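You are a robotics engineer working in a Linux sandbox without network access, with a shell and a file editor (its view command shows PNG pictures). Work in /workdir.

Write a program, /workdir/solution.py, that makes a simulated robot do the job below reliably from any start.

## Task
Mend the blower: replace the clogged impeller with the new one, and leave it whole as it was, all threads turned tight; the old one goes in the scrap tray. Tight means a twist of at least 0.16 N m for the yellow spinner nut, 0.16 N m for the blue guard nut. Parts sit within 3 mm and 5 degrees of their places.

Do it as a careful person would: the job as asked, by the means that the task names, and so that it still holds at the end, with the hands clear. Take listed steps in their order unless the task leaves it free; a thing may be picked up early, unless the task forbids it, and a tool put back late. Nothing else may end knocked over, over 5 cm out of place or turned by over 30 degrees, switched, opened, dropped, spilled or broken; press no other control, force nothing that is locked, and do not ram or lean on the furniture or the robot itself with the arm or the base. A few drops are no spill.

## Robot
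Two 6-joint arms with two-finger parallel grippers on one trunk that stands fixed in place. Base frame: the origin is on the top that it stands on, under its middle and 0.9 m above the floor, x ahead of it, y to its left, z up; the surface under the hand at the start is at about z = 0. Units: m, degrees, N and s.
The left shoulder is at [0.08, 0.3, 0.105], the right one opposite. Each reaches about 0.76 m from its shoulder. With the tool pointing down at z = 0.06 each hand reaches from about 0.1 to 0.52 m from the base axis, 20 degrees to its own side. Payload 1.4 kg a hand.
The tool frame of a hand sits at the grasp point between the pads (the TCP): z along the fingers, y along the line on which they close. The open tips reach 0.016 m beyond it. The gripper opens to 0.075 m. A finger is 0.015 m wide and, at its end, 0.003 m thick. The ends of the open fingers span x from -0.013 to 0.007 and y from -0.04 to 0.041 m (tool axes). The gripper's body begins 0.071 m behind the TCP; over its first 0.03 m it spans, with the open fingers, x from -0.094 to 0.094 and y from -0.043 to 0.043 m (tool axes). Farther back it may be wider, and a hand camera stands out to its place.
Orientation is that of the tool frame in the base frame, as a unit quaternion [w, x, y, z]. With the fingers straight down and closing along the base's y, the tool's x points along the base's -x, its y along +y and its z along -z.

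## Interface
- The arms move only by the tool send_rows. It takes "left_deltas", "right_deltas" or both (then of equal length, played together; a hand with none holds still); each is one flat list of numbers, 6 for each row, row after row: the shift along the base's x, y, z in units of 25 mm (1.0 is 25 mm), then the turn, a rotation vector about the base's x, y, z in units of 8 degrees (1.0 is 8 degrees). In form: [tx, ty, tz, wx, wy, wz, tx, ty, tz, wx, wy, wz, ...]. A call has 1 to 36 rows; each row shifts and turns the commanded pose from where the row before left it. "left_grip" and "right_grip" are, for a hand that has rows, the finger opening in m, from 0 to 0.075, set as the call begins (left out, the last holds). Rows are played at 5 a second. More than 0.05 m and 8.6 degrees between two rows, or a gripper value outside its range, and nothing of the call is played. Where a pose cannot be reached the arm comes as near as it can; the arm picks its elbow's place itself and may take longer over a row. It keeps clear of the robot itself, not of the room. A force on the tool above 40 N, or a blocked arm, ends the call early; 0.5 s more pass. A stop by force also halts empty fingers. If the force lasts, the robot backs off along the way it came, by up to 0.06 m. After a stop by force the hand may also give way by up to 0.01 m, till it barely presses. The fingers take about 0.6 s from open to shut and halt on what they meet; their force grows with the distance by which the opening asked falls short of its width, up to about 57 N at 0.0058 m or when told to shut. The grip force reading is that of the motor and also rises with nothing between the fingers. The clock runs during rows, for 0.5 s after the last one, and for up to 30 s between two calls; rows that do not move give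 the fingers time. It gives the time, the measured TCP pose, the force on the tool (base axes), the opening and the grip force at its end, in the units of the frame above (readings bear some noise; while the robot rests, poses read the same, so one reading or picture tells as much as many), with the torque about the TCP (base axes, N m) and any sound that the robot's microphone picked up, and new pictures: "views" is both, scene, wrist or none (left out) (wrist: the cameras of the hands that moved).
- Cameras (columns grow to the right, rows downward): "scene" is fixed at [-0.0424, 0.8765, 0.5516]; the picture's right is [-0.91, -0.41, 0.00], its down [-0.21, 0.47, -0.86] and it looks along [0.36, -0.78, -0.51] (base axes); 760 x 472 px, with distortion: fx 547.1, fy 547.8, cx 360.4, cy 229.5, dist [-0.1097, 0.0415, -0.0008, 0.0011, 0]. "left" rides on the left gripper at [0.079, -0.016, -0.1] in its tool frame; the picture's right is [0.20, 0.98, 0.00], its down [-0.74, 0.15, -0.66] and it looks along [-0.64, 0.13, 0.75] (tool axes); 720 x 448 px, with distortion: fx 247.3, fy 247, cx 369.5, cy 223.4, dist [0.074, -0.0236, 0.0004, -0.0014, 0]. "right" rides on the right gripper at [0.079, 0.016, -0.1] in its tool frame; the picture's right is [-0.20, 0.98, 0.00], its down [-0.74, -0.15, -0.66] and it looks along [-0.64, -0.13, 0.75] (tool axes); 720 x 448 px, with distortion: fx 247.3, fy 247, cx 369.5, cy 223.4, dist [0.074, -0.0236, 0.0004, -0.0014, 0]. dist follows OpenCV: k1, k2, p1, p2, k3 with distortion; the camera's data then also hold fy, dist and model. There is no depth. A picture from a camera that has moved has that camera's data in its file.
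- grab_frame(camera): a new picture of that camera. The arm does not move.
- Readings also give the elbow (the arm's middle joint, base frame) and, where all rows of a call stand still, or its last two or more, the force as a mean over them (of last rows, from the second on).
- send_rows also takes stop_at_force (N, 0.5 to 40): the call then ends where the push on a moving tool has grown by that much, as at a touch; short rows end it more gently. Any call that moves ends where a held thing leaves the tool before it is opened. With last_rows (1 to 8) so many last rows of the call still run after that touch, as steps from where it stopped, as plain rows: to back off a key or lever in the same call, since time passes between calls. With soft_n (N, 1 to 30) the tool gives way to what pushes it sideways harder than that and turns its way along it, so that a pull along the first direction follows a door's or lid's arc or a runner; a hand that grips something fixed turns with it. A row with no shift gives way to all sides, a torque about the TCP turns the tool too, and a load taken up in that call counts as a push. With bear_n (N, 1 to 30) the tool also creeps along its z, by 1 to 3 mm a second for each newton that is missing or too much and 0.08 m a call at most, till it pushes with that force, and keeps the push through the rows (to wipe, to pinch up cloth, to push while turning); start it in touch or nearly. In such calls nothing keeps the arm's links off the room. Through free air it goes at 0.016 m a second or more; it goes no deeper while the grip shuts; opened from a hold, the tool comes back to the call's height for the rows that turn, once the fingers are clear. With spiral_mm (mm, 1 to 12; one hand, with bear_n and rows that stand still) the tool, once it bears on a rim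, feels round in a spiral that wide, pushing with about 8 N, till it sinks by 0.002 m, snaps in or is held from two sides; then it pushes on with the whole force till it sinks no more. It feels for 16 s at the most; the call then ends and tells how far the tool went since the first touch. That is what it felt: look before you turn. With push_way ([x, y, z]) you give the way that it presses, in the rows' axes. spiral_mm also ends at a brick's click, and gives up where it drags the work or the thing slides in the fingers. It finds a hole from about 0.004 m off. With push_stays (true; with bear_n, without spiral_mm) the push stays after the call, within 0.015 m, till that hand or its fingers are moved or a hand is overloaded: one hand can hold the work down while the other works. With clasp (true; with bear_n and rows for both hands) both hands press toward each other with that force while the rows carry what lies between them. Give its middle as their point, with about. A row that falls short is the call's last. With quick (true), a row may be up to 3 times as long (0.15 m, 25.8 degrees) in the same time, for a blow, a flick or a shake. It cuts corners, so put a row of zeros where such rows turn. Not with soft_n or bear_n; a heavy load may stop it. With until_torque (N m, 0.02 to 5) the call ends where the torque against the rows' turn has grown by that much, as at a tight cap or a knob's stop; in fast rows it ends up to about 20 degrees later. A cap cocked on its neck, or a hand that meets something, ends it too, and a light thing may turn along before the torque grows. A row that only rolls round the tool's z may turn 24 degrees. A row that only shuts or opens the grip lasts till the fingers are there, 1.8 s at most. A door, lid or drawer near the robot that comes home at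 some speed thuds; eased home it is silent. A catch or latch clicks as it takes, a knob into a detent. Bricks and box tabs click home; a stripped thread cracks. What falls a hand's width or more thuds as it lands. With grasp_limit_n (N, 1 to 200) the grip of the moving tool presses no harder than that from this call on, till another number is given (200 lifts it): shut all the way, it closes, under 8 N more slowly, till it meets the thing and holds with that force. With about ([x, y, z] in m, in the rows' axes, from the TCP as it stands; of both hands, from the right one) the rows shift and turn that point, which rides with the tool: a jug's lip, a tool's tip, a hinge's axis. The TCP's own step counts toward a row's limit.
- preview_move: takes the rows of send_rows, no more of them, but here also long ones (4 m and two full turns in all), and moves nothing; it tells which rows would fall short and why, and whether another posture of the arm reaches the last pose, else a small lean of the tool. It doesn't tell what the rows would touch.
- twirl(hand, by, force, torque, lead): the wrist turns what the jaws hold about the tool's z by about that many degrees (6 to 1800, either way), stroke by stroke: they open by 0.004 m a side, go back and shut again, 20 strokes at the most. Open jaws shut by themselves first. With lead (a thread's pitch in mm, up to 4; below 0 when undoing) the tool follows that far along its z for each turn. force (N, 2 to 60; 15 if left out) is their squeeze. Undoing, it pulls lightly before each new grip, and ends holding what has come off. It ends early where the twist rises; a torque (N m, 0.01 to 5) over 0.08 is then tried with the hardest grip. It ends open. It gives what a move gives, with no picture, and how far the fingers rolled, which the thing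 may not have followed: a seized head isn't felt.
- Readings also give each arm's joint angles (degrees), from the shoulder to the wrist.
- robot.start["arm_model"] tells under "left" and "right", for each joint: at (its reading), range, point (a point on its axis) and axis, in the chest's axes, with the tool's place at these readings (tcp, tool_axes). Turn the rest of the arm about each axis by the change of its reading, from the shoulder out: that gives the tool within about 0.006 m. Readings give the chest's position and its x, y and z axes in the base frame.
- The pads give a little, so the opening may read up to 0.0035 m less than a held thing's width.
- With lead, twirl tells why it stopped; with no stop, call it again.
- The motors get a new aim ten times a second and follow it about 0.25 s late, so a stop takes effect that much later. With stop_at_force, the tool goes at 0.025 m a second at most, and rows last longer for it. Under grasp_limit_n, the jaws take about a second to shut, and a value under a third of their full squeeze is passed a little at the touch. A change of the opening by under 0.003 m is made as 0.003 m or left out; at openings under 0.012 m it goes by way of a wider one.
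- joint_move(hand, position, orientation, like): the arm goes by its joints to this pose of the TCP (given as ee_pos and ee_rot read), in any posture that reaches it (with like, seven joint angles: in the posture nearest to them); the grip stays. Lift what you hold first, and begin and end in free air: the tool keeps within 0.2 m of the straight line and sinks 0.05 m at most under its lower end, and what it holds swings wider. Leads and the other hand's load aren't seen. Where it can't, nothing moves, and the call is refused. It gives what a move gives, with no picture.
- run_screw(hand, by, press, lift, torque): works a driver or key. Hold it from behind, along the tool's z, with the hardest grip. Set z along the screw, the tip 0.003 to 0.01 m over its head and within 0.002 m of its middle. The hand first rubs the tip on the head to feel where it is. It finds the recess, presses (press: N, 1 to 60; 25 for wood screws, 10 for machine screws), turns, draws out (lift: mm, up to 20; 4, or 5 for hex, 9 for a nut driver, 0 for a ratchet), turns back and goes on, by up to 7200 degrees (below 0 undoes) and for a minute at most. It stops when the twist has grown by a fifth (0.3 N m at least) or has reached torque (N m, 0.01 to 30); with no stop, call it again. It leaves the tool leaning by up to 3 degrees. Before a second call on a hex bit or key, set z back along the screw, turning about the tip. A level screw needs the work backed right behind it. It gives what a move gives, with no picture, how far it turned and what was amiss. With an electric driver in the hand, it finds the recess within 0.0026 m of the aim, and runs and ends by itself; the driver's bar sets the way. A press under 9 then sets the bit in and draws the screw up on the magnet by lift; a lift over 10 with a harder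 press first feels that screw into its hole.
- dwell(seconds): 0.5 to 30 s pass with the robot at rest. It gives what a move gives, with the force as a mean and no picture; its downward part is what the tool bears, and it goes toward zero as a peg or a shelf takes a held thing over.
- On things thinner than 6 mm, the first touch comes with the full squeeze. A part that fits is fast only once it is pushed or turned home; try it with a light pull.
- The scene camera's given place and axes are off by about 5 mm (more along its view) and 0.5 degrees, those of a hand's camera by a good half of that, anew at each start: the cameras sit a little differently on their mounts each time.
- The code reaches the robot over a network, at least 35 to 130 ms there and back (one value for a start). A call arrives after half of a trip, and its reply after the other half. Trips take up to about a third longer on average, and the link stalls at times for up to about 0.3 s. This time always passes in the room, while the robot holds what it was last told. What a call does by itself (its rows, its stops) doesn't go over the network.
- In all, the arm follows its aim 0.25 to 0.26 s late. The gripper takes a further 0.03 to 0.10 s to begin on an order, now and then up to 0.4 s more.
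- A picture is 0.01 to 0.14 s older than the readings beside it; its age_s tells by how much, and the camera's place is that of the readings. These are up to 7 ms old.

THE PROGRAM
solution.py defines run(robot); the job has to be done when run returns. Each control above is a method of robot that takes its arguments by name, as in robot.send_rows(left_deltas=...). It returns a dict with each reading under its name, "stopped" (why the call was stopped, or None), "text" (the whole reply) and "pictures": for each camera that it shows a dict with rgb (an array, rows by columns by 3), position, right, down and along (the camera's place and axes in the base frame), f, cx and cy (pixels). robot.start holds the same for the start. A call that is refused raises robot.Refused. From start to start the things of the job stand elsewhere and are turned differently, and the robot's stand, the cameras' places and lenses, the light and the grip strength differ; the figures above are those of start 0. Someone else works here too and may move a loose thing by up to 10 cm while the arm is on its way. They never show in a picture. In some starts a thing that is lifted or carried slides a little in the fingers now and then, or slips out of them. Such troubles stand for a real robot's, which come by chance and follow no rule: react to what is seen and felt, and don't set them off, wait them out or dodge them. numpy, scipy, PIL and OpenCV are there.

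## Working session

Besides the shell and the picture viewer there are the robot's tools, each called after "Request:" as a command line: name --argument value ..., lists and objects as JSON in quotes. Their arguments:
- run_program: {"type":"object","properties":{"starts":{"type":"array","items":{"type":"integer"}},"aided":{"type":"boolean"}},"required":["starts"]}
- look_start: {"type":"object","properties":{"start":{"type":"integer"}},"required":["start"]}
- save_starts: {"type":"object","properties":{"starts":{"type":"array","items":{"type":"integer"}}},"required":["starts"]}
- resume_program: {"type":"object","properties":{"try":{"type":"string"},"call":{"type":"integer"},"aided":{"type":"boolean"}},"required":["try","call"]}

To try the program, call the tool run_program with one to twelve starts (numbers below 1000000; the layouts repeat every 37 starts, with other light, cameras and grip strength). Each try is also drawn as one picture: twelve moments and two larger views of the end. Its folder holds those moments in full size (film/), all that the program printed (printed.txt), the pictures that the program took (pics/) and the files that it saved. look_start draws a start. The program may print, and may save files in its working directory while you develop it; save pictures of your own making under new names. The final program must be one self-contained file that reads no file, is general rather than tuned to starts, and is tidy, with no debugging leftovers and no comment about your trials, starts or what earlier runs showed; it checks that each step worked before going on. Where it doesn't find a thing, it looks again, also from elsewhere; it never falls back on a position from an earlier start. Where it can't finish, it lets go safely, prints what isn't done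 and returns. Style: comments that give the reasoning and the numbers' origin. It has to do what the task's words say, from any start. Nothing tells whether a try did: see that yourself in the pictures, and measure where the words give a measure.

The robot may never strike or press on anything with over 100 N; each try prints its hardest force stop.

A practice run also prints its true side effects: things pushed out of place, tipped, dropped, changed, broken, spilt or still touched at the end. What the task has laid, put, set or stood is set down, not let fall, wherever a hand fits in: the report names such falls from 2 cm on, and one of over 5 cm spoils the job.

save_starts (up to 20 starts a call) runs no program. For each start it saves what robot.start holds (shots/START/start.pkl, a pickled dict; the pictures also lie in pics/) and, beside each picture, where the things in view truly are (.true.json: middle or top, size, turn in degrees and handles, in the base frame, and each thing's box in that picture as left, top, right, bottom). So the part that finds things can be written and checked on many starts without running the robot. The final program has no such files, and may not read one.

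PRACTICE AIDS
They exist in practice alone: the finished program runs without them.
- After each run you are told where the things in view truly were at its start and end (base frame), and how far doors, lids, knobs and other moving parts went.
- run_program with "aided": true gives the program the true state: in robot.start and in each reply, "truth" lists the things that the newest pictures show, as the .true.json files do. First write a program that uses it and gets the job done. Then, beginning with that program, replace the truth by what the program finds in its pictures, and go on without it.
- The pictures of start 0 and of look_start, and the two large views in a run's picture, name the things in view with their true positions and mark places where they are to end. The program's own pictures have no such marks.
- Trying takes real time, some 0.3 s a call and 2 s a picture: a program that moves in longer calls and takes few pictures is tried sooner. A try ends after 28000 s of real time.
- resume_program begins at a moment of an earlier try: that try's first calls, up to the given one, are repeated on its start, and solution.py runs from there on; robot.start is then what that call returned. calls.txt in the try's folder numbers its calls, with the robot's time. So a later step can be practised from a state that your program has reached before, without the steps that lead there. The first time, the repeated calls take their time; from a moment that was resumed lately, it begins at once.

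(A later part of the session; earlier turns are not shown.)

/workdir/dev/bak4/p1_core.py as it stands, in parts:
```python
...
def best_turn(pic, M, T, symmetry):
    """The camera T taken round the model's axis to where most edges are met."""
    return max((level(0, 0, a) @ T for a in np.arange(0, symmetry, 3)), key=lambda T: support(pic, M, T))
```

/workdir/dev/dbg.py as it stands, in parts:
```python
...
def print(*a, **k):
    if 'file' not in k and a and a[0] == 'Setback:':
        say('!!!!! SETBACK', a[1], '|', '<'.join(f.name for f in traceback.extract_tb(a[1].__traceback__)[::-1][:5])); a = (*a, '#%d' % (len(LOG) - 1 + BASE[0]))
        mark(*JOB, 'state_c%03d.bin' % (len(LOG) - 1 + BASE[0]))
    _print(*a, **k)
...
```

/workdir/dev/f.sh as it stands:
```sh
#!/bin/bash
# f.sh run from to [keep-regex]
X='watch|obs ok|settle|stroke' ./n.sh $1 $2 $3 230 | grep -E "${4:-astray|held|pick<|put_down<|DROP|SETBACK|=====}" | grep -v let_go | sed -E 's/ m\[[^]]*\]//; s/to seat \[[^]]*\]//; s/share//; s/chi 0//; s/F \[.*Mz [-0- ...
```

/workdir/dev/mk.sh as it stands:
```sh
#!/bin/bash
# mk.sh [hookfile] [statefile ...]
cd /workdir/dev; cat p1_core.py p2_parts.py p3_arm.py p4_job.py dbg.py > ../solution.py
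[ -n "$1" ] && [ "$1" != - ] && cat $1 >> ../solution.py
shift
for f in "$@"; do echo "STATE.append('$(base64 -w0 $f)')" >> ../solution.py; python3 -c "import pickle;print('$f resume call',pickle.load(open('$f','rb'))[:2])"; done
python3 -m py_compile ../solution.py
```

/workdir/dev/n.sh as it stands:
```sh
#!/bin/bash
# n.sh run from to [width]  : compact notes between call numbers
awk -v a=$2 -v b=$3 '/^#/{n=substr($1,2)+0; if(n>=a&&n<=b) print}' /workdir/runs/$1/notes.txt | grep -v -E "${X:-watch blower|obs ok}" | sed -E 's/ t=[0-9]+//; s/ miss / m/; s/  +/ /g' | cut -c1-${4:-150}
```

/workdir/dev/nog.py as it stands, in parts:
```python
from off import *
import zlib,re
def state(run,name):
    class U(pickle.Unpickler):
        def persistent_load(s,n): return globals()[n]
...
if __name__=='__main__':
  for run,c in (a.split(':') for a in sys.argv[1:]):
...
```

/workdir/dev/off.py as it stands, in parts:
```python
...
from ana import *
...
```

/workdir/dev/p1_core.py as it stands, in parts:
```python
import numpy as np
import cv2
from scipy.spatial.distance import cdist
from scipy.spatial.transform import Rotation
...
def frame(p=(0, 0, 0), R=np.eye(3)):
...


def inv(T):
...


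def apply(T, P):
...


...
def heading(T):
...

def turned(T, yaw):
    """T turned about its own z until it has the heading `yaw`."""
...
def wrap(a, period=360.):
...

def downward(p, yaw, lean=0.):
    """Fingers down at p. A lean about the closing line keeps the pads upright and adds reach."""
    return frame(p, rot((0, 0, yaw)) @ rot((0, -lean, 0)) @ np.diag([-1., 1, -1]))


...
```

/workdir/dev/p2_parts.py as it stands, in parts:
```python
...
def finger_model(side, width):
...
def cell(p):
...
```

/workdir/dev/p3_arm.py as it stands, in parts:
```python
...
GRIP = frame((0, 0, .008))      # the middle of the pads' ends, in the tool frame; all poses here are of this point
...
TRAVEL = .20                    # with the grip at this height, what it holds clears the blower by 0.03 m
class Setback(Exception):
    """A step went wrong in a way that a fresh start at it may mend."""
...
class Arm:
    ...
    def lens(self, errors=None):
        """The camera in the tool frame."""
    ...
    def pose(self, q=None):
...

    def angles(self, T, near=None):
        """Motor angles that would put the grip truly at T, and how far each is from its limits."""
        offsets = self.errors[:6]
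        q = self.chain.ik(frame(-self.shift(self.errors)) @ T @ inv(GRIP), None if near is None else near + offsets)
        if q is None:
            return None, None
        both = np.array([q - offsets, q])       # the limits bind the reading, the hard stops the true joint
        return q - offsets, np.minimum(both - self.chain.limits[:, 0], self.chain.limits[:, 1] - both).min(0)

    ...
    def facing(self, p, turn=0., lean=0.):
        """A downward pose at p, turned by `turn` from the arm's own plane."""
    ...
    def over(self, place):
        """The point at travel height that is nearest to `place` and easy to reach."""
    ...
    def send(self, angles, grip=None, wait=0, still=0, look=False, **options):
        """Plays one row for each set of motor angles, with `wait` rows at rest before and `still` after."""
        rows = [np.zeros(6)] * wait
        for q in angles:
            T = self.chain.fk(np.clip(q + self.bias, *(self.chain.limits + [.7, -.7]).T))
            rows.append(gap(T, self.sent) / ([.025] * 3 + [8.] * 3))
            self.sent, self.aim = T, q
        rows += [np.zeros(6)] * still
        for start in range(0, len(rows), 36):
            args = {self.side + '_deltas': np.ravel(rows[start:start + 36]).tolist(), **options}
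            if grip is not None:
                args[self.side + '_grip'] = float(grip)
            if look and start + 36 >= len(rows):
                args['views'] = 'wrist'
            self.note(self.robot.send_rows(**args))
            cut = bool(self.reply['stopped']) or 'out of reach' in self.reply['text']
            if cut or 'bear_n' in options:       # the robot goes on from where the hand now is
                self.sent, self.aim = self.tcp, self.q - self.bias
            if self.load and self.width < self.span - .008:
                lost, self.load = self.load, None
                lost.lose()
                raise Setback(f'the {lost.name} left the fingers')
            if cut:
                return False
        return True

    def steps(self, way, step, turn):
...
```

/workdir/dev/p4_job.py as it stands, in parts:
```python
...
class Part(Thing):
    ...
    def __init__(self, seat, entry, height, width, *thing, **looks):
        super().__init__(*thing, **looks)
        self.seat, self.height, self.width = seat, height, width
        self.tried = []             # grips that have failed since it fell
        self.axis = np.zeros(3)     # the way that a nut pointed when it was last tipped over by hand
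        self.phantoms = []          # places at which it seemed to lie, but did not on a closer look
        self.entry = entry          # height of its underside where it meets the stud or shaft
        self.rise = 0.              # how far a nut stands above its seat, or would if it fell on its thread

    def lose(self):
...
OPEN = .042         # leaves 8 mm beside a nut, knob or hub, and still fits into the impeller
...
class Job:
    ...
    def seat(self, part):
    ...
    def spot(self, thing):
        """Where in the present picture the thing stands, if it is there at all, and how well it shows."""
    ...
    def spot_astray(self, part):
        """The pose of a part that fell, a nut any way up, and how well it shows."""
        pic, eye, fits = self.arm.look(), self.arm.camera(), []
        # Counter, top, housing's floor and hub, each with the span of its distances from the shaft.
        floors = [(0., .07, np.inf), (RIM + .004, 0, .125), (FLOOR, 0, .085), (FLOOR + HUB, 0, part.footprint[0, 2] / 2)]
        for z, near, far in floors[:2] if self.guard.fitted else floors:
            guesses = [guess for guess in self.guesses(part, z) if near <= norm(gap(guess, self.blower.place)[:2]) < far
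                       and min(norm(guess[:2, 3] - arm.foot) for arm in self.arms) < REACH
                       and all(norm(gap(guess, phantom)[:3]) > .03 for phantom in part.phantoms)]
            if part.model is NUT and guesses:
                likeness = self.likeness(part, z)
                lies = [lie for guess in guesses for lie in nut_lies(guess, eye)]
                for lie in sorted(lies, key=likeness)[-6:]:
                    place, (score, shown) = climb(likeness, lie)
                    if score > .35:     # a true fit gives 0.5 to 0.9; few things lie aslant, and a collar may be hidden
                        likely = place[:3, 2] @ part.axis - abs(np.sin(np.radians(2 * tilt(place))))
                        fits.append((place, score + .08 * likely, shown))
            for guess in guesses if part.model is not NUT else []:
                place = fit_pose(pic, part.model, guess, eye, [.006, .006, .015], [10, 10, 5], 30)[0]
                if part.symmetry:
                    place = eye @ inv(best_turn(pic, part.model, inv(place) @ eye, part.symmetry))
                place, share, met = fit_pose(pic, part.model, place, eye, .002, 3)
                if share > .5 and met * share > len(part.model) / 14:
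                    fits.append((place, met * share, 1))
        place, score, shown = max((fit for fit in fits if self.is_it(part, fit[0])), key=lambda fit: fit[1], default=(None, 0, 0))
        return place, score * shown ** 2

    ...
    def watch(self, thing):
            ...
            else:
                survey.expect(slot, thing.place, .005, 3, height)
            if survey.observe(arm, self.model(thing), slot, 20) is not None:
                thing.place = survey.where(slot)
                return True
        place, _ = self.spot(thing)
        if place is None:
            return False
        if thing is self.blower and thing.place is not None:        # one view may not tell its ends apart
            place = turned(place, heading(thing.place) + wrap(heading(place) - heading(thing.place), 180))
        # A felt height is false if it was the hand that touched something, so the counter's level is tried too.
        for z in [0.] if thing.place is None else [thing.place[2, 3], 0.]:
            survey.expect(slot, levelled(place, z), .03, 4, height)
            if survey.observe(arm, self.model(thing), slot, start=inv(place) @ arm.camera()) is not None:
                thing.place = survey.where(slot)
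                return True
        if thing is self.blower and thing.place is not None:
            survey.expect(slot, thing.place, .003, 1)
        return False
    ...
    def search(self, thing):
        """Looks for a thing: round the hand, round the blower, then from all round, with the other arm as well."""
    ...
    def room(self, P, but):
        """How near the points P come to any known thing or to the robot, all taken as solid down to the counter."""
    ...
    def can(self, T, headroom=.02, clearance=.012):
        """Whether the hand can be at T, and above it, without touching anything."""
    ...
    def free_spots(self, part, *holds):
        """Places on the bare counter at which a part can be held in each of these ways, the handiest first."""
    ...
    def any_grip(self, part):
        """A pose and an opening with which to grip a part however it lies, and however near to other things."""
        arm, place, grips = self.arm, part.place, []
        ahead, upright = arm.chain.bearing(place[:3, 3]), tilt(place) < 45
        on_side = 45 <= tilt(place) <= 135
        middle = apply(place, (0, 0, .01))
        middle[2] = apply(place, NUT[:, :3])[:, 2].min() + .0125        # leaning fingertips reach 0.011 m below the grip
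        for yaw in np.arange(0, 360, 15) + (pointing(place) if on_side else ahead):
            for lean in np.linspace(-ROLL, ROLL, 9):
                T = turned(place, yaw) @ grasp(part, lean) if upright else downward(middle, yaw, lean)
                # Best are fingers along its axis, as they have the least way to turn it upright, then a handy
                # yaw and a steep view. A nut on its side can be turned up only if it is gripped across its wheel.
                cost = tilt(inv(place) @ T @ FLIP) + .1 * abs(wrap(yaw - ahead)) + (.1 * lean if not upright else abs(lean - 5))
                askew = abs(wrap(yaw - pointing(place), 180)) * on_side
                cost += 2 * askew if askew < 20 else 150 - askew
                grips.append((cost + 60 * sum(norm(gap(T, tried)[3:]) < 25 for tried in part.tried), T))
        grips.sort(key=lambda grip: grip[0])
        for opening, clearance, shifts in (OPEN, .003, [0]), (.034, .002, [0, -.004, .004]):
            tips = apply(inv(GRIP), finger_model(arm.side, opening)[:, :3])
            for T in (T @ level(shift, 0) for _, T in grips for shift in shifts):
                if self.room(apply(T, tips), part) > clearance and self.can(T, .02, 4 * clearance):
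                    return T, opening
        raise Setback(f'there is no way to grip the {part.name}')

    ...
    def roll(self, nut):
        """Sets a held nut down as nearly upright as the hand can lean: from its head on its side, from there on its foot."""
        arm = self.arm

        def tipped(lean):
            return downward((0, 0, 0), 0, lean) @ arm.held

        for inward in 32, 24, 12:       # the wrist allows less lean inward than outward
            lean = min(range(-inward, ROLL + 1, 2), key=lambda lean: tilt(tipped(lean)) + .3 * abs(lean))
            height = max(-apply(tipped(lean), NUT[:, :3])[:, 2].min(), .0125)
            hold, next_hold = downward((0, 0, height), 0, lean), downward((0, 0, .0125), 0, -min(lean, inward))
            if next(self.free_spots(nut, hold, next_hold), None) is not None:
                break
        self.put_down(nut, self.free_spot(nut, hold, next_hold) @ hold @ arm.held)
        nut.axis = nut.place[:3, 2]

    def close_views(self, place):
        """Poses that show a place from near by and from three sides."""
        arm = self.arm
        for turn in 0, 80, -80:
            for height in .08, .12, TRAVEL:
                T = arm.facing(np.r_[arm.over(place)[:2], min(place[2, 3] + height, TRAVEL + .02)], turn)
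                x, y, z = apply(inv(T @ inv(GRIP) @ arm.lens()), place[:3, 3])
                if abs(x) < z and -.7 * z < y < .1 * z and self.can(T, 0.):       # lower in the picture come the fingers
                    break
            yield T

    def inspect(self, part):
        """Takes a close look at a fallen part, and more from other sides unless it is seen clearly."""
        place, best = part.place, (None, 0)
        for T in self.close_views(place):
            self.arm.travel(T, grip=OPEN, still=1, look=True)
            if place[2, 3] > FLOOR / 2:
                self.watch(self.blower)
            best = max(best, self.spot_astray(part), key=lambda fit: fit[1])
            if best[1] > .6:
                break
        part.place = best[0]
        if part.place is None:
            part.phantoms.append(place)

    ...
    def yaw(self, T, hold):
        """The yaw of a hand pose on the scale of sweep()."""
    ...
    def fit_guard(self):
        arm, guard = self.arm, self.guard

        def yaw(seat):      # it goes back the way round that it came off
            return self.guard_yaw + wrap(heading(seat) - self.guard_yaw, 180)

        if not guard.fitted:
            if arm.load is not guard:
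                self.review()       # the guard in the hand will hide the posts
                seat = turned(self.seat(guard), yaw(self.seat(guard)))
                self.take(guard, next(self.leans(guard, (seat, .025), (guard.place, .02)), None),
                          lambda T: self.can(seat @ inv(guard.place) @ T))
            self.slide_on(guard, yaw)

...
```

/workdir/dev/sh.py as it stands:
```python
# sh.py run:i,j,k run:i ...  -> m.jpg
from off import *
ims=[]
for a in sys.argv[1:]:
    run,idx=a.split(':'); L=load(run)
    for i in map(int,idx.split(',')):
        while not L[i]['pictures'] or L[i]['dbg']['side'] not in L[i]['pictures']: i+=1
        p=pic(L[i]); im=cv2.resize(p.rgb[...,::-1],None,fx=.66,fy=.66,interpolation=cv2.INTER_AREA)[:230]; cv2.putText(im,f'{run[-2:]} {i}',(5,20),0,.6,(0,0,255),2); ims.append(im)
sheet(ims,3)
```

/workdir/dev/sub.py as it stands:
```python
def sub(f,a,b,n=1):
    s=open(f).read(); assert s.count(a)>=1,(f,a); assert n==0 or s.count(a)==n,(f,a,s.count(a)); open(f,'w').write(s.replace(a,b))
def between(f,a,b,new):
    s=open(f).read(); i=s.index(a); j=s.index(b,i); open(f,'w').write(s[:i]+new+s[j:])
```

View /workdir/dev/m.jpg

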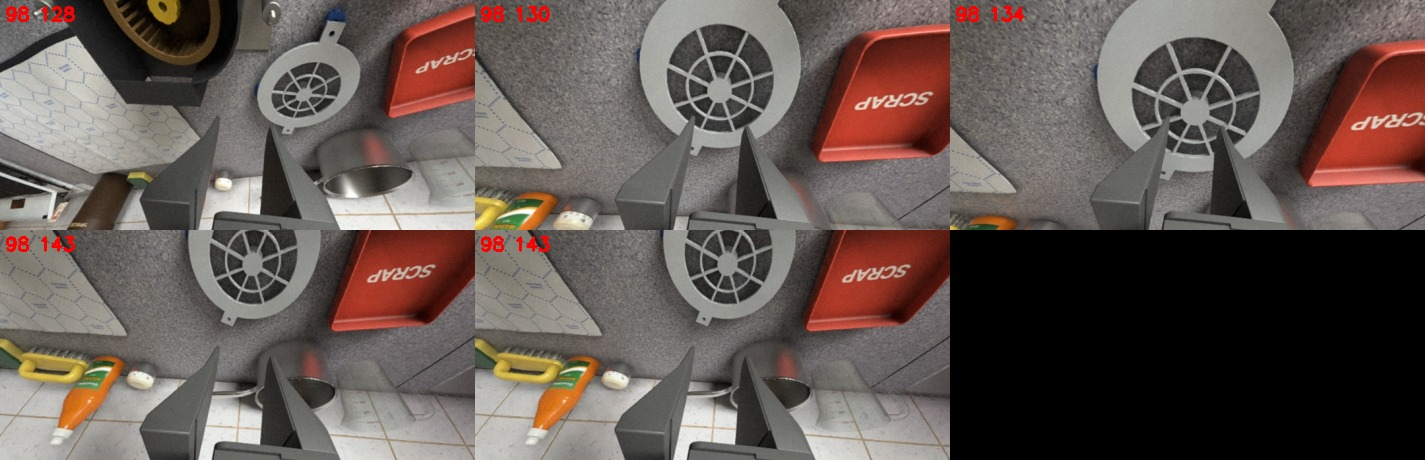

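```bash
cd /workdir/dev; X='watch blower|obs ok|settle|lower' ./n.sh 035_start187 270 330 170 | sed -E 's/ m\[[^]]*\]//; s/F \[.*Mz [-0-9.]+//' | head -60; python3 - <<'E'
from nog import *
j=state('035_start187','state_c322.bin'); print(j.arm.chain.limits, j.arm.foot)
E
```

```text
#270 fish_out<retrieve r [-42.9 -703.8 24.6] y-12 l4  w34.0 
#271 fish_out<retrieve r [-43.1 -703.7 23.3] y-12 l4  w23.9 
#272 fish_out<retrieve r [-42.0 -704.1 36.5] y-12 l4  w23.9 
#273 fish_out<retrieve r [-41.7 -703.3 76.8] y-12 l4  w23.9 
#274 fish_out<retrieve r [-41.8 -703.8 77.5] y-12 l4  w23.2 
#275 travel<free_spot r [-40.3 -706.5 199.6] y-12 l15  w23.2 
#276 travel<free_spot r [90.2 -650.7 200.7] y-85 l16  w23.2 P 
#277 travel<park r [91.3 -649.5 56.7] y-85 l4  w23.2 P 
#277 held share 0.66 n 19 [2.3 -0.7 4.8 0.4 2.0 0.0] to seat [-209.4 -530.7 -44.8 -0.4 0.3 38.0] tilt 0.4 est-truth [-5.7 -2.3 0.2] yaw -73/-63 tilt 179
#278 put_down<park r [91.9 -648.4 28.0] y-85 l4  w23.2 
#286 let_go<put_down r [89.7 -648.9 17.2] y-85 l4  w23.2 
#287 let_go<put_down r [90.2 -648.9 17.6] y-85 l4  w42.1 
#288 let_go<put_down r [88.8 -649.2 36.1] y-85 l4  w42.1 
#289 let_go<put_down r [88.6 -649.5 76.3] y-85 l4  w42.1 P 
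#289 watch yellow nut True est-truth [-7.7 -3.0 0.3] yaw -73/-62 tilt 180
#290 travel<inspect r [89.7 -649.3 80.9] y-86 l0  w42.1 P 
#290 astray yellow nut [90.0 -651.5 16.0 180.0 14.0] 0.61 est-truth [-7.0 -5.5 0.0] yaw 14/-62 tilt 180
#291 travel<pick_up r [90.7 -649.3 201.1] y-86 l17  w42.1 
#292 travel<pick_up r [91.2 -650.1 200.6] y-115 l38  w42.1 
#293 travel<pick_up r [90.5 -653.3 74.6] y-115 l38  w42.1 P 
#293 astray follow True [89.1 -654.9 20.5 180.0 -12.0] est-truth [-7.9 -8.9 4.5] yaw -12/-62 tilt 180
#294 pick_up<retrieve r [90.5 -656.5 78.1] y-115 l38  w42.1 
#296 creep<pick_up r [88.4 -652.7 39.7] y-115 l38  w42.1 
#297 likeness<follow r [86.7 -653.4 40.3] y-115 l38  w42.1 P 
#297 astray follow True [88.2 -654.6 21.0 180.0 4.0] est-truth [-8.8 -8.6 5.0] yaw 4/-62 tilt 180
#298 pick_up<retrieve r [87.6 -652.7 39.8] y-115 l38  w42.1 
#300 creep<pick_up r [88.5 -654.6 24.7] y-115 l38  w42.1 
#301 pick_up<retrieve r [88.1 -654.6 18.2] y-115 l38  w42.1 
#302 pick_up<retrieve r [89.0 -654.5 17.6] y-115 l38  w24.5 
#303 lift<pick_up r [86.5 -655.5 42.0] y-115 l38  w24.5 P 
#303 held share 0.68 n 40 [1.2 -1.8 -2.3 -0.5 -0.5 0.0] to seat [-213.5 -536.7 -40.4 144.6 106.7 -1.1] tilt 179.2 est-truth [-7.9 -8.4 5.6] yaw 4/-62 tilt 180
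#304 travel<free_spot r [86.5 -655.5 200.2] y-115 l38  w24.5 
#305 travel<free_spot r [-98.5 -451.2 200.0] y-137 l16  w24.5 P 
#306 put_down<roll r [-96.7 -449.4 25.6] y-137 l32  w24.5 
#315 let_go<put_down r [-97.3 -449.5 21.3] y-137 l32  w24.4 
#316 let_go<put_down r [-97.8 -450.0 21.5] y-137 l32  w42.4 
#317 let_go<put_down r [-99.5 -451.4 39.0] y-137 l31  w42.4 
#318 let_go<put_down r [-101.0 -453.1 78.8] y-137 l19  w42.4 P 
#319 travel<inspect r [-96.3 -449.2 102.4] y-137 l0  w42.4 P 
#319 astray yellow nut [-111.9 -453.7 13.0 90.0 32.0] 0.49 est-truth [-12.2 -3.4 1.0] yaw 32/-51 tilt 90
#320 travel<inspect r [-94.7 -450.2 200.6] y-137 l15  w42.4 
#321 travel<inspect r [-95.2 -447.9 201.4] y-58 l15  w42.4 
#322 travel<inspect r [-93.6 -448.4 103.0] y-57 l0  w42.4 P 
#322 astray yellow nut None 0.00 
#322 !!!!! SETBACK a place is out of reach | eased<facing<close_views<inspect<retrieve
#323 back_off<back_off r [-93.2 -447.5 103.0] y-57 l0  w42.4 
#324 back_off<back_off r [-91.9 -447.2 200.5] y-58 l17  w42.4 
#325 travel<inspect r [-94.3 -447.9 201.2] y-137 l15  w42.4 
#326 travel<inspect r [-94.9 -446.6 103.8] y-137 l0  w42.4 P 
#326 astray yellow nut [-111.2 -454.3 13.0 90.0 36.0] 0.50 est-truth [-11.7 -3.6 1.0] yaw 36/-51 tilt 90
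#327 travel<inspect r [-93.5 -447.1 200.5] y-137 l15  w42.4 
#328 travel<inspect r [-94.2 -446.9 201.9] y-58 l15  w42.4 
#329 travel<inspect r [-94.2 -448.1 103.1] y-57 l0  w42.4 P 
#329 astray yellow nut [-106.6 -456.4 13.0 90.0 40.0] 0.49 est-truth [-7.5 -5.2 1.0] yaw 40/-51 tilt 90
#329 !!!!! SETBACK a place is out of reach | eased<facing<close_views<inspect<retrieve
#330 back_off<back_off r [-93.7 -447.0 103.1] y-57 l0  w42.4 
[[-148.  173.]
 [ -88.  118.]
 [   2.  175.]
 [ -88.   88.]
 [   2.  178.]
 [-118.  118.]] [ 0.06 -0.3 ]
```

```bash
cd /workdir/dev; W=170 ./f.sh 035_start209 250 262 'DROP|astray|held' | head; W=170 ./f.sh 035_start202 296 302 'DROP|astray|held'; grep -h -E "DROP|left the fingers" ../runs/035_*/notes.txt | sed -E 's/ t=[0-9]+//' | cut -c1-130
```

```text
#253 held  0.63 n 41 [1.2 -0.7 -1.7 0.0 -0.1 0.0]  tilt 0.2 e [2.2 4.6 1.6] yaw 1/-89 tilt 0
#257 DROP clogged impeller from [216.8 -4.3 207.0] [([0.19, -0.053, 0.138], 43)]
#260 astray clogged impeller None 0.00 
#261 astray clogged impeller None 0.00 
#262 astray clogged impeller None 0.00 
#297 held  0.80 n 24 [-1.7 -0.3 -1.2 0.1 -0.1 -0.0]  tilt 0.2 e [0.0 2.1 -4.9] yaw 23/-11 tilt 1
#300 DROP yellow nut from [469.3 -126.1 134.6] [([0.64, -0.031, 0.008], 0)]
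#191 DROP yellow nut from [310.3 144.0 200.1] [([0.314, 0.127, 0.064], 90)]
#405 DROP yellow nut from [304.0 352.0 118.1] [([0.304, 0.351, 0.008], 0)]
#549 DROP blue nut from [317.3 288.8 117.8] [([0.316, 0.29, 0.008], 0), ([0.297, 0.496, 0.008], 0)]
#139 DROP guard from [331.5 -171.2 198.6] [([0.327, -0.154, 0.133], 5)]
#211 DROP yellow nut from [305.0 -162.3 203.3] [([0.304, -0.145, 0.06], 180)]
#350 DROP guard from [38.8 -496.1 184.1] [([0.04, -0.495, 0.012], 0)]
#366 !!!!! SETBACK the guard left the fingers | send<send<swing<travel<free_spot
#57 DROP blue nut from [391.6 270.3 205.0] [([0.392, 0.245, 0.015], 90), ([0.344, 0.069, 0.129], 0)]
#123 DROP blue nut from [340.7 -66.0 199.6] [([0.172, -0.022, 0.008], 0), ([0.358, -0.096, 0.128], 55)]
#162 DROP guard from [345.3 -138.6 202.1] [([0.338, -0.121, 0.135], 5)]
#284 DROP new impeller from [150.3 144.5 131.4] [([0.151, 0.123, 0.026], 0)]
#365 DROP yellow nut from [270.3 -249.5 79.5] [([0.269, -0.25, 0.008], 0)]
#125 DROP guard from [284.5 177.3 202.1] [([0.401, 0.248, 0.012], 180)]
#213 DROP clogged impeller from [254.3 -84.3 165.5] [([0.253, -0.089, 0.075], 0)]
#300 DROP yellow nut from [469.3 -126.1 134.6] [([0.64, -0.031, 0.008], 0)]
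#139 DROP guard from [236.0 -54.5 211.3] [([0.219, -0.06, 0.134], 4)]
#207 DROP yellow nut from [182.7 -76.4 199.0] [([0.183, -0.083, 0.099], 0)]
#257 DROP clogged impeller from [216.8 -4.3 207.0] [([0.19, -0.053, 0.138], 43)]
#182 DROP yellow nut from [385.1 123.2 200.3] [([0.383, 0.124, 0.099], 0)]
#397 DROP blue nut from [191.3 570.8 120.2] [([0.192, 0.567, 0.008], 0), ([0.121, 0.591, 0.008], 0)]
#62 DROP blue nut from [334.9 -67.8 198.0] [([0.315, -0.048, 0.129], 0), ([0.269, -0.187, 0.129], 0)]
#207 !!!!! SETBACK the yellow nut left the fingers | send<send<line<travel<park
#256 DROP clogged impeller from [264.3 -86.4 201.6] [([0.263, -0.089, 0.075], 0)]
#403 DROP guard from [103.3 -504.8 82.4] [([0.107, -0.497, 0.012], 0)]
#483 DROP blue nut from [479.4 -197.1 156.7] [([0.477, -0.198, 0.008], 0), ([0.403, -0.236, 0.008], 0)]
```

```bash
cd /workdir/runs; for f in 0[23]*/notes.txt; do grep -n "left the fingers" $f | while IFS=: read n rest; do echo "${f%/notes.txt} $(sed -n "$((n-1))p" $f | sed -E 's/ miss \[[^]]*\]//; s/F \[.*Mz [-0-9.]+//' | cut -c1-90) | $(echo $rest | sed -E 's/.*SETBACK//' | cut -c1-90)"; done; done
```

```text
023_start20 #228 t=526 travel<free_spot r [361.3 -118.5 200.5] y-49 l23  w0.0  stopped in row 1 (right |  the clogged impeller left the fingers | send<line<travel<free_spot<park
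031_start44 #195 t=430 travel<park l [412.4 224.7 80.5] y-12 l3  w0.0 P heard: thud | stopped in row 5 |  the yellow nut left the fingers | send<send<line<travel<park
032_start87 #225 t=464 travel<line_up l [238.0 378.1 195.3] y64 l21  w0.0  heard: thud | stopped in ro |  the new impeller left the fingers | send<line<travel<line_up<slide_on
034_start95 #90 t=291 travel<park r [18.5 -592.6 55.7] y-98 l5  w0.0 P stopped in row 7 (right hand):  |  the blue nut left the fingers | send<line<travel<park<take_off
035_start191 #366 t=776 travel<free_spot r [2.6 -674.2 208.7] y-99 l19  w0.0 P heard: thud | stopped in |  the guard left the fingers | send<send<swing<travel<free_spot
035_start215 #207 t=484 travel<park r [117.3 -18.1 153.2] y78 l10  w0.0 P stopped in row 3 (right hand) |  the yellow nut left the fingers | send<send<line<travel<park
```

```bash
cd /workdir/dev; python3 sh.py 035_start209:260,261,263,265,303,306
```

```text
(no output)
```

View /workdir/dev/m.jpg

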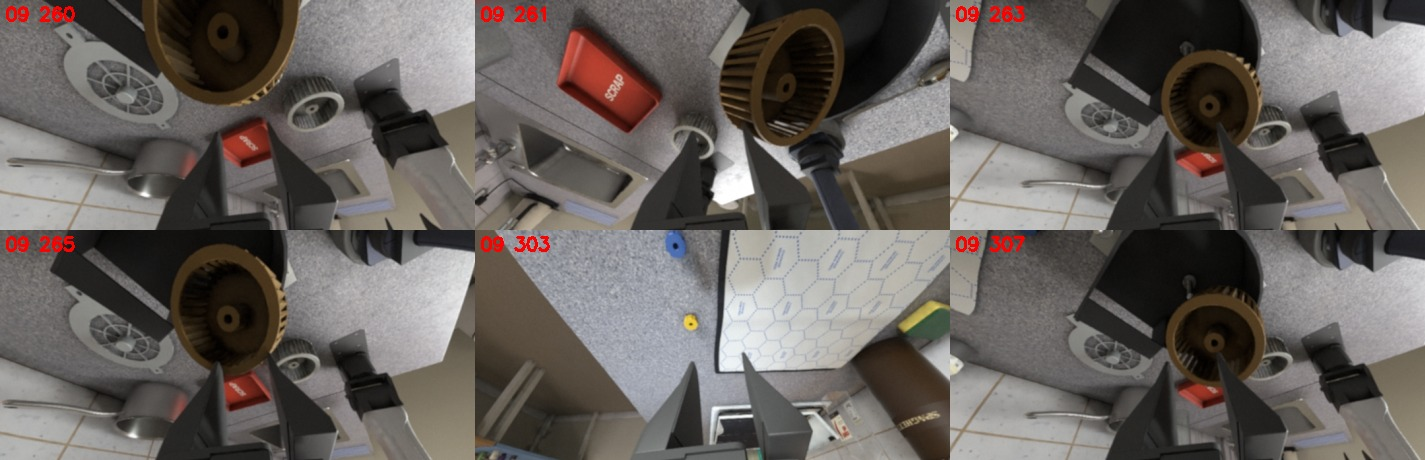

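```bash
cd /workdir/dev; python3 - <<'E'
from sub import *
f='p4_job.py'
sub('p1_core.py','''import numpy as np
import cv2
''','''from contextlib import suppress

import cv2
import numpy as np
''')
sub('p1_core.py','''def downward(''','''def same_way(T, yaw):
    """T, or T turned by half a turn, whichever heads more nearly along `yaw`."""
    return turned(T, yaw + wrap(heading(T) - yaw, 180))


def downward(''')
sub(f,'''        self.tried = []             # grips''','''        self.yaw = 0.               # its heading when it was last in the hand
        self.tried = []             # grips''')
sub('p3_arm.py','''            if self.load and self.width < self.span - .008:
                lost, self.load = self.load, None
                lost.lose()
                raise Setback(f'the {lost.name} left the fingers')
            if cut:
                return False
        return True
''','''            if self.load:
                self.check_load()
            if cut:
                return False
        return True

    def check_load(self):
        part = self.load
        part.yaw = heading(self.pose() @ self.held)
        if self.width < self.span - .008:
            self.load = None
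            part.lose()
            raise Setback(f'the {part.name} left the fingers')
''')
sub('p3_arm.py','''            if cut or 'bear_n' in options:       # the robot''','''            if cut:     # the robot''')
sub(f,'''                    place = eye @ inv(best_turn(pic, part.model, inv(place) @ eye, part.symmetry))
''','''                    place = same_way(eye @ inv(best_turn(pic, part.model, inv(place) @ eye, part.symmetry)), part.yaw)
''')
sub(f,'''        if thing is self.blower and thing.place is not None:        # one view may not tell its ends apart
            place = turned(place, heading(thing.place) + wrap(heading(place) - heading(thing.place), 180))
''','''        if thing.symmetry and thing.place is not None:      # one view may not tell its ends apart
            place = same_way(place, heading(thing.place))
''')
sub(f,'''            return self.guard_yaw + wrap(heading(seat) - self.guard_yaw, 180)
''','''            return heading(same_way(seat, self.guard_yaw))
''')
sub(f,'''                seat = turned(self.seat(guard), yaw(self.seat(guard)))
''','''                seat = same_way(self.seat(guard), self.guard_yaw)
''')
between(f,'''    def close_views(''','''    def inspect(''','''    def close_views(self, place):
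        """Poses that show a place from near by and from up to three sides."""
        arm, views = self.arm, []
        for turn in 0, 80, -80:
            with suppress(Setback):     # at the end of the arm's swing one side is out of reach
                for height in .08, .12, TRAVEL:
                    T = arm.facing(np.r_[arm.over(place)[:2], min(place[2, 3] + height, TRAVEL + .02)], turn)
                    x, y, z = apply(inv(T @ inv(GRIP) @ arm.lens()), place[:3, 3])
                    in_view = abs(x) < z and -.7 * z < y < .1 * z       # lower in the picture come the fingers
                    if in_view and self.can(T, 0.) and self.room(apply(T, arm.tips(OPEN)), None) > .012:
                        break
                views.append(T)
        return views

''')
sub(f,'''            tips = apply(inv(GRIP), finger_model(arm.side, opening)[:, :3])
''','''            tips = arm.tips(opening)
''')
sub('p3_arm.py','''    def angles(self''','''    def tips(self, opening):
        """Points on the fingers, in the grip's frame."""
        return apply(inv(GRIP), finger_model(self.side, opening)[:, :3])

    def angles(self''')
sub(f,'''            if next(self.free_spots(nut, hold, next_hold), None) is not None:
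                break
''','''            spot = next(self.free_spots(nut, hold, next_hold), None)
            if spot is not None and self.shunned[cell(spot[:3, 3])[::-1]] < 3:       # it may roll on from there
                break
''')
E
grep -h -o "heard: [a-z ,]*" ../runs/03[0245]_*/notes.txt | sort | uniq -c; grep -n "bear_n\|squeeze" p?_*.py; ./mk.sh -; timeout 500 python3 fake.py 27 6 2>&1 | tail -4
python3 - <<'E'
from nog import *
j=state('035_start194','state_c068.bin')
for T in j.close_views(j.blue[0].place): print(np.round(T[:3,3],3), round(heading(T)))
j=state('035_start187','state_c322.bin')
for T in j.close_views(j.yellow.place): print(np.round(T[:3,3],3), round(heading(T)))
E
```

```text
      6 heard: thud
      2 heard: thud 
p3_arm.py:78:        self.width, self.squeeze = r['gripper_width'], r['gripper_force']
p4_job.py:681:        # The pads flank the hub too, which is a little narrower than the nut: squeeze hard only above it.
27 ended at step 12 835.1999999999991
   cpu 9 sim 835 calls 446 pics 166 spots []
6 ended at step 12 835.999999999999
   cpu 9 sim 836 calls 427 pics 152 spots []
[0.4  0.25 0.21] -8
[0.4  0.25 0.21] 71
[0.4  0.25 0.21] -88
[-0.1  -0.45  0.1 ] -136
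[-0.1  -0.45  0.1 ] -56
```

```bash
cd /workdir/dev; python3 - <<'E'
from sub import *
sub('p3_arm.py',"self.width, self.squeeze = r['gripper_width'], r['gripper_force']","self.width = r['gripper_width']")
s=open('p1_core.py').read()
open('p1_core.py','w').write('''"""Mends the blower: takes it apart, scraps the clogged impeller, fits the new one and screws all tight again.

The arms' readings are off by degrees, while a stud has to be met within about a millimetre. So the work is
done by sight: edge models of the parts are fitted in the hand camera's pictures, and a Kalman filter learns
from these fits both the arm's errors and where the blower stands. Heights are found by touch. The arm nearer
to the blower does it all, and sets the parts aside on counter that it has seen to be bare.

Each step checks its outcome. Whatever goes wrong raises a Setback; a part that fell is then looked for and
put upright, and the step is begun again.
"""
'''+s)
E
cat > stats.py <<'E'
import re,glob,sys
for f in sorted(sum([glob.glob('/workdir/runs/%s_*/notes.txt'%a) for a in sys.argv[1:]],[])):
    t=open(f).read(); steps=re.split(r'===== (?=\d|end)',t)[1:]; out=[]
    for s in steps:
        n=s.split()[0]
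        if n in('8','10','11'): out.append('%s:%d'%(n,len(re.findall(r'is_free (True|False)',s))))
        if n in('7','9'): out.append('%s:%d'%(n,1+len(re.findall(r' slide_on<',s))))
    F=[max(abs(float(x)) for x in m) for m in re.findall(r' F \[(\S+) (\S+) (\S+)\]',t)]
    print(f.split('/')[3].ljust(13),' '.join(out),'| search',len(re.findall(r'travel<search.* P',t)),'blowerFalse',t.count('watch blower False'),'otherFalse',len(re.findall(r'watch (?!blower).* False',t)),'stopped',t.count('stopped in row')-t.count('twist')-t.count('torque'),'Fmax %.0f'%max(F),'setb',t.count('SETBACK'))
E
python3 stats.py 032 034 035
```

```text
032_start76   7:1 8:1 9:1 10:1 11:1 | search 1 blowerFalse 1 otherFalse 1 stopped 0 Fmax 13 setb 2
032_start78   7:1 8:0 | search 2 blowerFalse 1 otherFalse 3 stopped 0 Fmax 10 setb 7
032_start79   7:1 8:1 9:1 10:1 11:1 | search 0 blowerFalse 1 otherFalse 0 stopped 0 Fmax 12 setb 0
032_start80   7:1 8:1 9:1 10:1 11:1 | search 0 blowerFalse 1 otherFalse 0 stopped 0 Fmax 12 setb 0
032_start85   7:1 8:1 9:1 10:2 11:1 | search 0 blowerFalse 1 otherFalse 0 stopped 1 Fmax 16 setb 1
032_start87   7:1 8:1 9:1 10:1 11:1 | search 2 blowerFalse 0 otherFalse 1 stopped 1 Fmax 11 setb 1
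032_start88   7:1 8:1 9:1 10:1 11:1 | search 0 blowerFalse 0 otherFalse 0 stopped 0 Fmax 13 setb 0
032_start89    | search 0 blowerFalse 1 otherFalse 0 stopped 0 Fmax 14 setb 8
032_start90   7:1 8:1 9:1 10:1 11:1 | search 0 blowerFalse 1 otherFalse 0 stopped 0 Fmax 13 setb 0
032_start91   7:1 8:1 9:1 10:1 11:1 | search 0 blowerFalse 1 otherFalse 0 stopped 0 Fmax 13 setb 1
032_start92   7:1 8:1 9:1 10:1 11:1 | search 0 blowerFalse 0 otherFalse 0 stopped 1 Fmax 19 setb 1
032_start93   7:1 8:1 9:2 10:1 11:1 | search 0 blowerFalse 1 otherFalse 0 stopped 0 Fmax 14 setb 1
034_start101  7:1 8:1 9:1 10:1 11:0 | search 55 blowerFalse 0 otherFalse 56 stopped 0 Fmax 13 setb 7
034_start105  7:1 8:1 9:1 10:1 11:1 | search 0 blowerFalse 0 otherFalse 0 stopped 0 Fmax 16 setb 0
034_start106  7:1 8:1 9:1 10:1 11:1 | search 10 blowerFalse 11 otherFalse 0 stopped 0 Fmax 11 setb 0
034_start108  7:1 8:1 9:1 10:6 11:1 | search 0 blowerFalse 1 otherFalse 0 stopped 0 Fmax 14 setb 0
034_start109  7:1 8:1 9:1 10:1 11:1 | search 0 blowerFalse 0 otherFalse 0 stopped 0 Fmax 14 setb 0
034_start115  7:1 8:1 9:1 10:1 11:1 | search 0 blowerFalse 1 otherFalse 0 stopped 0 Fmax 14 setb 0
034_start126  7:1 8:1 9:1 10:1 11:1 | search 2 blowerFalse 1 otherFalse 2 stopped 0 Fmax 13 setb 0
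034_start94   7:1 8:1 9:2 10:1 11:1 | search 0 blowerFalse 1 otherFalse 0 stopped 0 Fmax 12 setb 0
034_start95   7:1 8:1 9:2 10:1 11:1 | search 1 blowerFalse 1 otherFalse 0 stopped 1 Fmax 13 setb 1
034_start96   7:1 8:1 9:1 10:1 11:1 | search 1 blowerFalse 1 otherFalse 1 stopped 0 Fmax 12 setb 0
034_start97   7:1 8:1 9:1 10:1 11:1 | search 0 blowerFalse 1 otherFalse 0 stopped 0 Fmax 12 setb 0
034_start98   7:1 8:1 9:1 10:2 11:1 | search 0 blowerFalse 1 otherFalse 0 stopped 0 Fmax 14 setb 0
035_start185  7:1 8:1 9:1 10:1 11:1 | search 3 blowerFalse 0 otherFalse 1 stopped 0 Fmax 10 setb 3
035_start187   | search 2 blowerFalse 2 otherFalse 0 stopped 0 Fmax 18 setb 5
035_start191  7:1 8:1 9:1 10:1 11:1 | search 2 blowerFalse 1 otherFalse 0 stopped 1 Fmax 14 setb 2
035_start194   | search 1 blowerFalse 0 otherFalse 0 stopped 2 Fmax 7 setb 4
035_start196  7:1 8:1 9:1 10:1 11:1 | search 5 blowerFalse 2 otherFalse 1 stopped 0 Fmax 12 setb 4
035_start198   | search 3 blowerFalse 0 otherFalse 0 stopped 0 Fmax 11 setb 4
035_start202  7:1 8:0 | search 67 blowerFalse 1 otherFalse 66 stopped 0 Fmax 13 setb 5
035_start209   | search 77 blowerFalse 19 otherFalse 73 stopped 0 Fmax 14 setb 6
035_start212  7:1 8:1 9:1 10:1 11:1 | search 2 blowerFalse 0 otherFalse 0 stopped 0 Fmax 14 setb 2
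035_start215  7:1 8:1 9:1 10:1 11:1 | search 5 blowerFalse 1 otherFalse 0 stopped 1 Fmax 14 setb 5
```

```bash
cd /workdir/dev; n=$(grep -m1 'watch blower False' ../runs/034_start106/notes.txt | sed -E 's/#([0-9]+).*/\1/'); echo $n; X='zzz' ./n.sh 034_start106 $((n-3)) $((n+24)) 150 | sed -E 's/ m\[[^]]*\]//; s/F \[.*Mz [-0-9.]+//' | head -75
```

```text
3
#0 ===== 0 find the blower
#1 get_bearings<<module> l [399.0 295.7 197.1] y-0 l15  w75.0 P 
#1 fingers True share 0.87 n 82 [2.5 -2.3 0.5 -0.0 0.1 0.2] err [0.0 0.0 0.0 0.0 0.0 0.0 0.0 0.0 0.0 2.4 -2.2 0.5 -0.0 0.1 0.2]
#2 get_bearings<<module> r [400.2 -298.0 198.8] y-0 l15  w75.0 P 
#2 fingers True share 0.76 n 71 [0.5 -2.1 2.4 -0.2 0.0 0.1] err [0.0 0.0 0.0 0.0 0.0 0.0 0.0 0.0 0.0 0.5 -2.0 2.3 -0.2 0.0 0.1]
#3 travel<get_bearings l [322.7 203.6 200.1] y-89 l13  w75.0 P 
#3 fingers False share 0.67 n 63 [0.1 -0.1 -0.2 -0.0 -0.0 0.0] err [0.0 0.0 0.0 0.0 0.0 0.0 0.0 0.0 0.0 2.4 -2.2 0.5 -0.0 0.1 0.2]
#3 spot blower None 0.00 
#3 watch blower False 
#4 travel<rest l [128.5 551.3 201.1] y75 l13  w75.0 
#5 travel<get_bearings r [322.2 -205.2 199.8] y89 l12  w75.0 P 
#5 fingers True share 0.86 n 81 [0.2 -0.2 0.1 -0.1 -0.0 0.0] err [0.0 0.0 0.0 0.0 0.0 0.0 0.0 0.0 0.0 0.6 -2.1 2.4 -0.3 0.0 0.1]
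#5 spot blower None 0.00 
#5 watch blower False 
#6 travel<search r [321.7 -205.2 200.7] y20 l12  w42.0 P 
#6 spot blower None 0.00 
#6 watch blower False 
#7 travel<search r [320.6 -207.4 198.6] y99 l12  w42.0 P 
#7 spot blower None 0.00 
#7 watch blower False 
#8 travel<search r [322.9 -207.3 200.0] y-59 l12  w42.0 P 
#8 spot blower None 0.00 
#8 watch blower False 
#9 travel<search r [323.2 -205.7 199.5] y89 l12  w42.0 P 
#9 spot blower None 0.00 
#9 watch blower False 
#10 travel<search r [336.0 -349.4 199.5] y-89 l12  w42.0 P 
#10 spot blower None 0.00 
#10 watch blower False 
#11 travel<search r [179.0 -554.6 202.2] y-145 l13  w42.0 P 
#11 spot blower None 0.00 
#11 watch blower False 
#12 travel<search r [156.6 -563.0 200.2] y9 l12  w42.0 P 
#12 spot blower None 0.00 
#12 watch blower False 
#13 travel<search r [220.2 -71.3 198.7] y90 l12  w42.0 P 
#13 spot blower None 0.00 
#13 watch blower False 
#14 travel<search r [323.5 -204.4 199.0] y-49 l12  w42.0 P 
#14 spot blower None 0.00 
#14 watch blower False 
#15 travel<search r [223.5 -72.9 201.3] y142 l13  w42.0 
#16 travel<search r [222.0 -72.6 201.0] y145 l12  w42.0 P 
#16 spot blower [291.9 119.7 -81.1] 260.00 
#16 obs ok share 0.68 n 260 [-18.2 2.2 2.9 -0.4 -3.5 -0.0] [302.2 101.8 -80.8 0.0]
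#16 watch blower True 
#17 travel<rest r [171.0 -533.4 200.0] y-57 l12  w42.0 
#18 travel<rest r [127.1 -550.9 200.4] y-75 l13  w42.0 
#19 travel<rest r [127.2 -550.7 200.3] y-75 l12  w42.0 
#20 travel<get_bearings l [305.7 109.0 185.4] y-116 l8  w75.0 
#21 travel<get_bearings l [301.6 102.1 185.3] y-119 l8  w75.0 P 
#21 fingers True share 0.81 n 76 [0.1 -0.1 -0.2 0.0 0.1 0.0] err [0.0 0.0 0.0 0.0 0.0 0.0 0.0 0.0 0.0 2.5 -2.2 0.3 -0.0 0.2 0.2]
#21 obs ok share 0.64 n 267 [-2.9 17.8 -0.2 -1.2 2.7 -1.6] [296.5 100.4 -79.8 0.0]
#22 travel<get_bearings l [306.6 112.4 200.1] y-119 l12  w75.0 
#23 travel<get_bearings l [327.2 75.7 183.6] y-40 l12  w75.0 P 
#23 fingers True share 0.95 n 89 [0.0 -0.1 -0.0 0.0 0.0 0.0] err [0.1 -0.1 0.6 2.5 0.4 -0.6 0.9 1.0 -0.6 2.5 -2.2 0.3 -0.0 0.2 0.2]
#23 obs ok share 0.77 n 209 [-0.1 -0.7 0.4 0.2 0.3 -0.5] [297.1 101.5 -79.8 0.0]
#24 travel<get_bearings l [327.9 77.3 197.9] y-41 l15  w75.0 
#25 travel<get_bearings l [280.8 116.2 182.1] y-40 l10  w75.0 P 
#25 fingers True share 0.89 n 84 [-0.0 0.0 -0.0 -0.0 0.0 0.0] err [0.1 -0.5 0.6 2.8 0.6 -0.8 0.6 0.6 0.0 2.5 -2.3 0.3 -0.0 0.2 0.2]
#25 obs ok share 0.69 n 238 [0.4 0.6 0.6 0.0 0.3 -0.2] [296.7 101.4 -79.7 0.0]
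#26 travel<get_bearings l [280.6 116.6 198.0] y-40 l12  w75.0 
#27 travel<get_bearings l [297.2 101.1 185.0] y40 l10  w75.0 P 
#27 fingers True share 0.81 n 76 [0.2 0.0 -0.1 0.0 0.0 0.0] err [0.2 -0.2 0.5 2.9 0.6 -0.7 0.5 0.7 -0.1 2.5 -2.5 0.3 -0.1 0.2 0.2]
#27 obs ok share 0.68 n 254 [0.7 -1.1 0.0 0.1 0.1 -0.1] [297.2 102.2 -79.8 0.0]
#27 ===== 1 find the new impeller and the scrap tray
```

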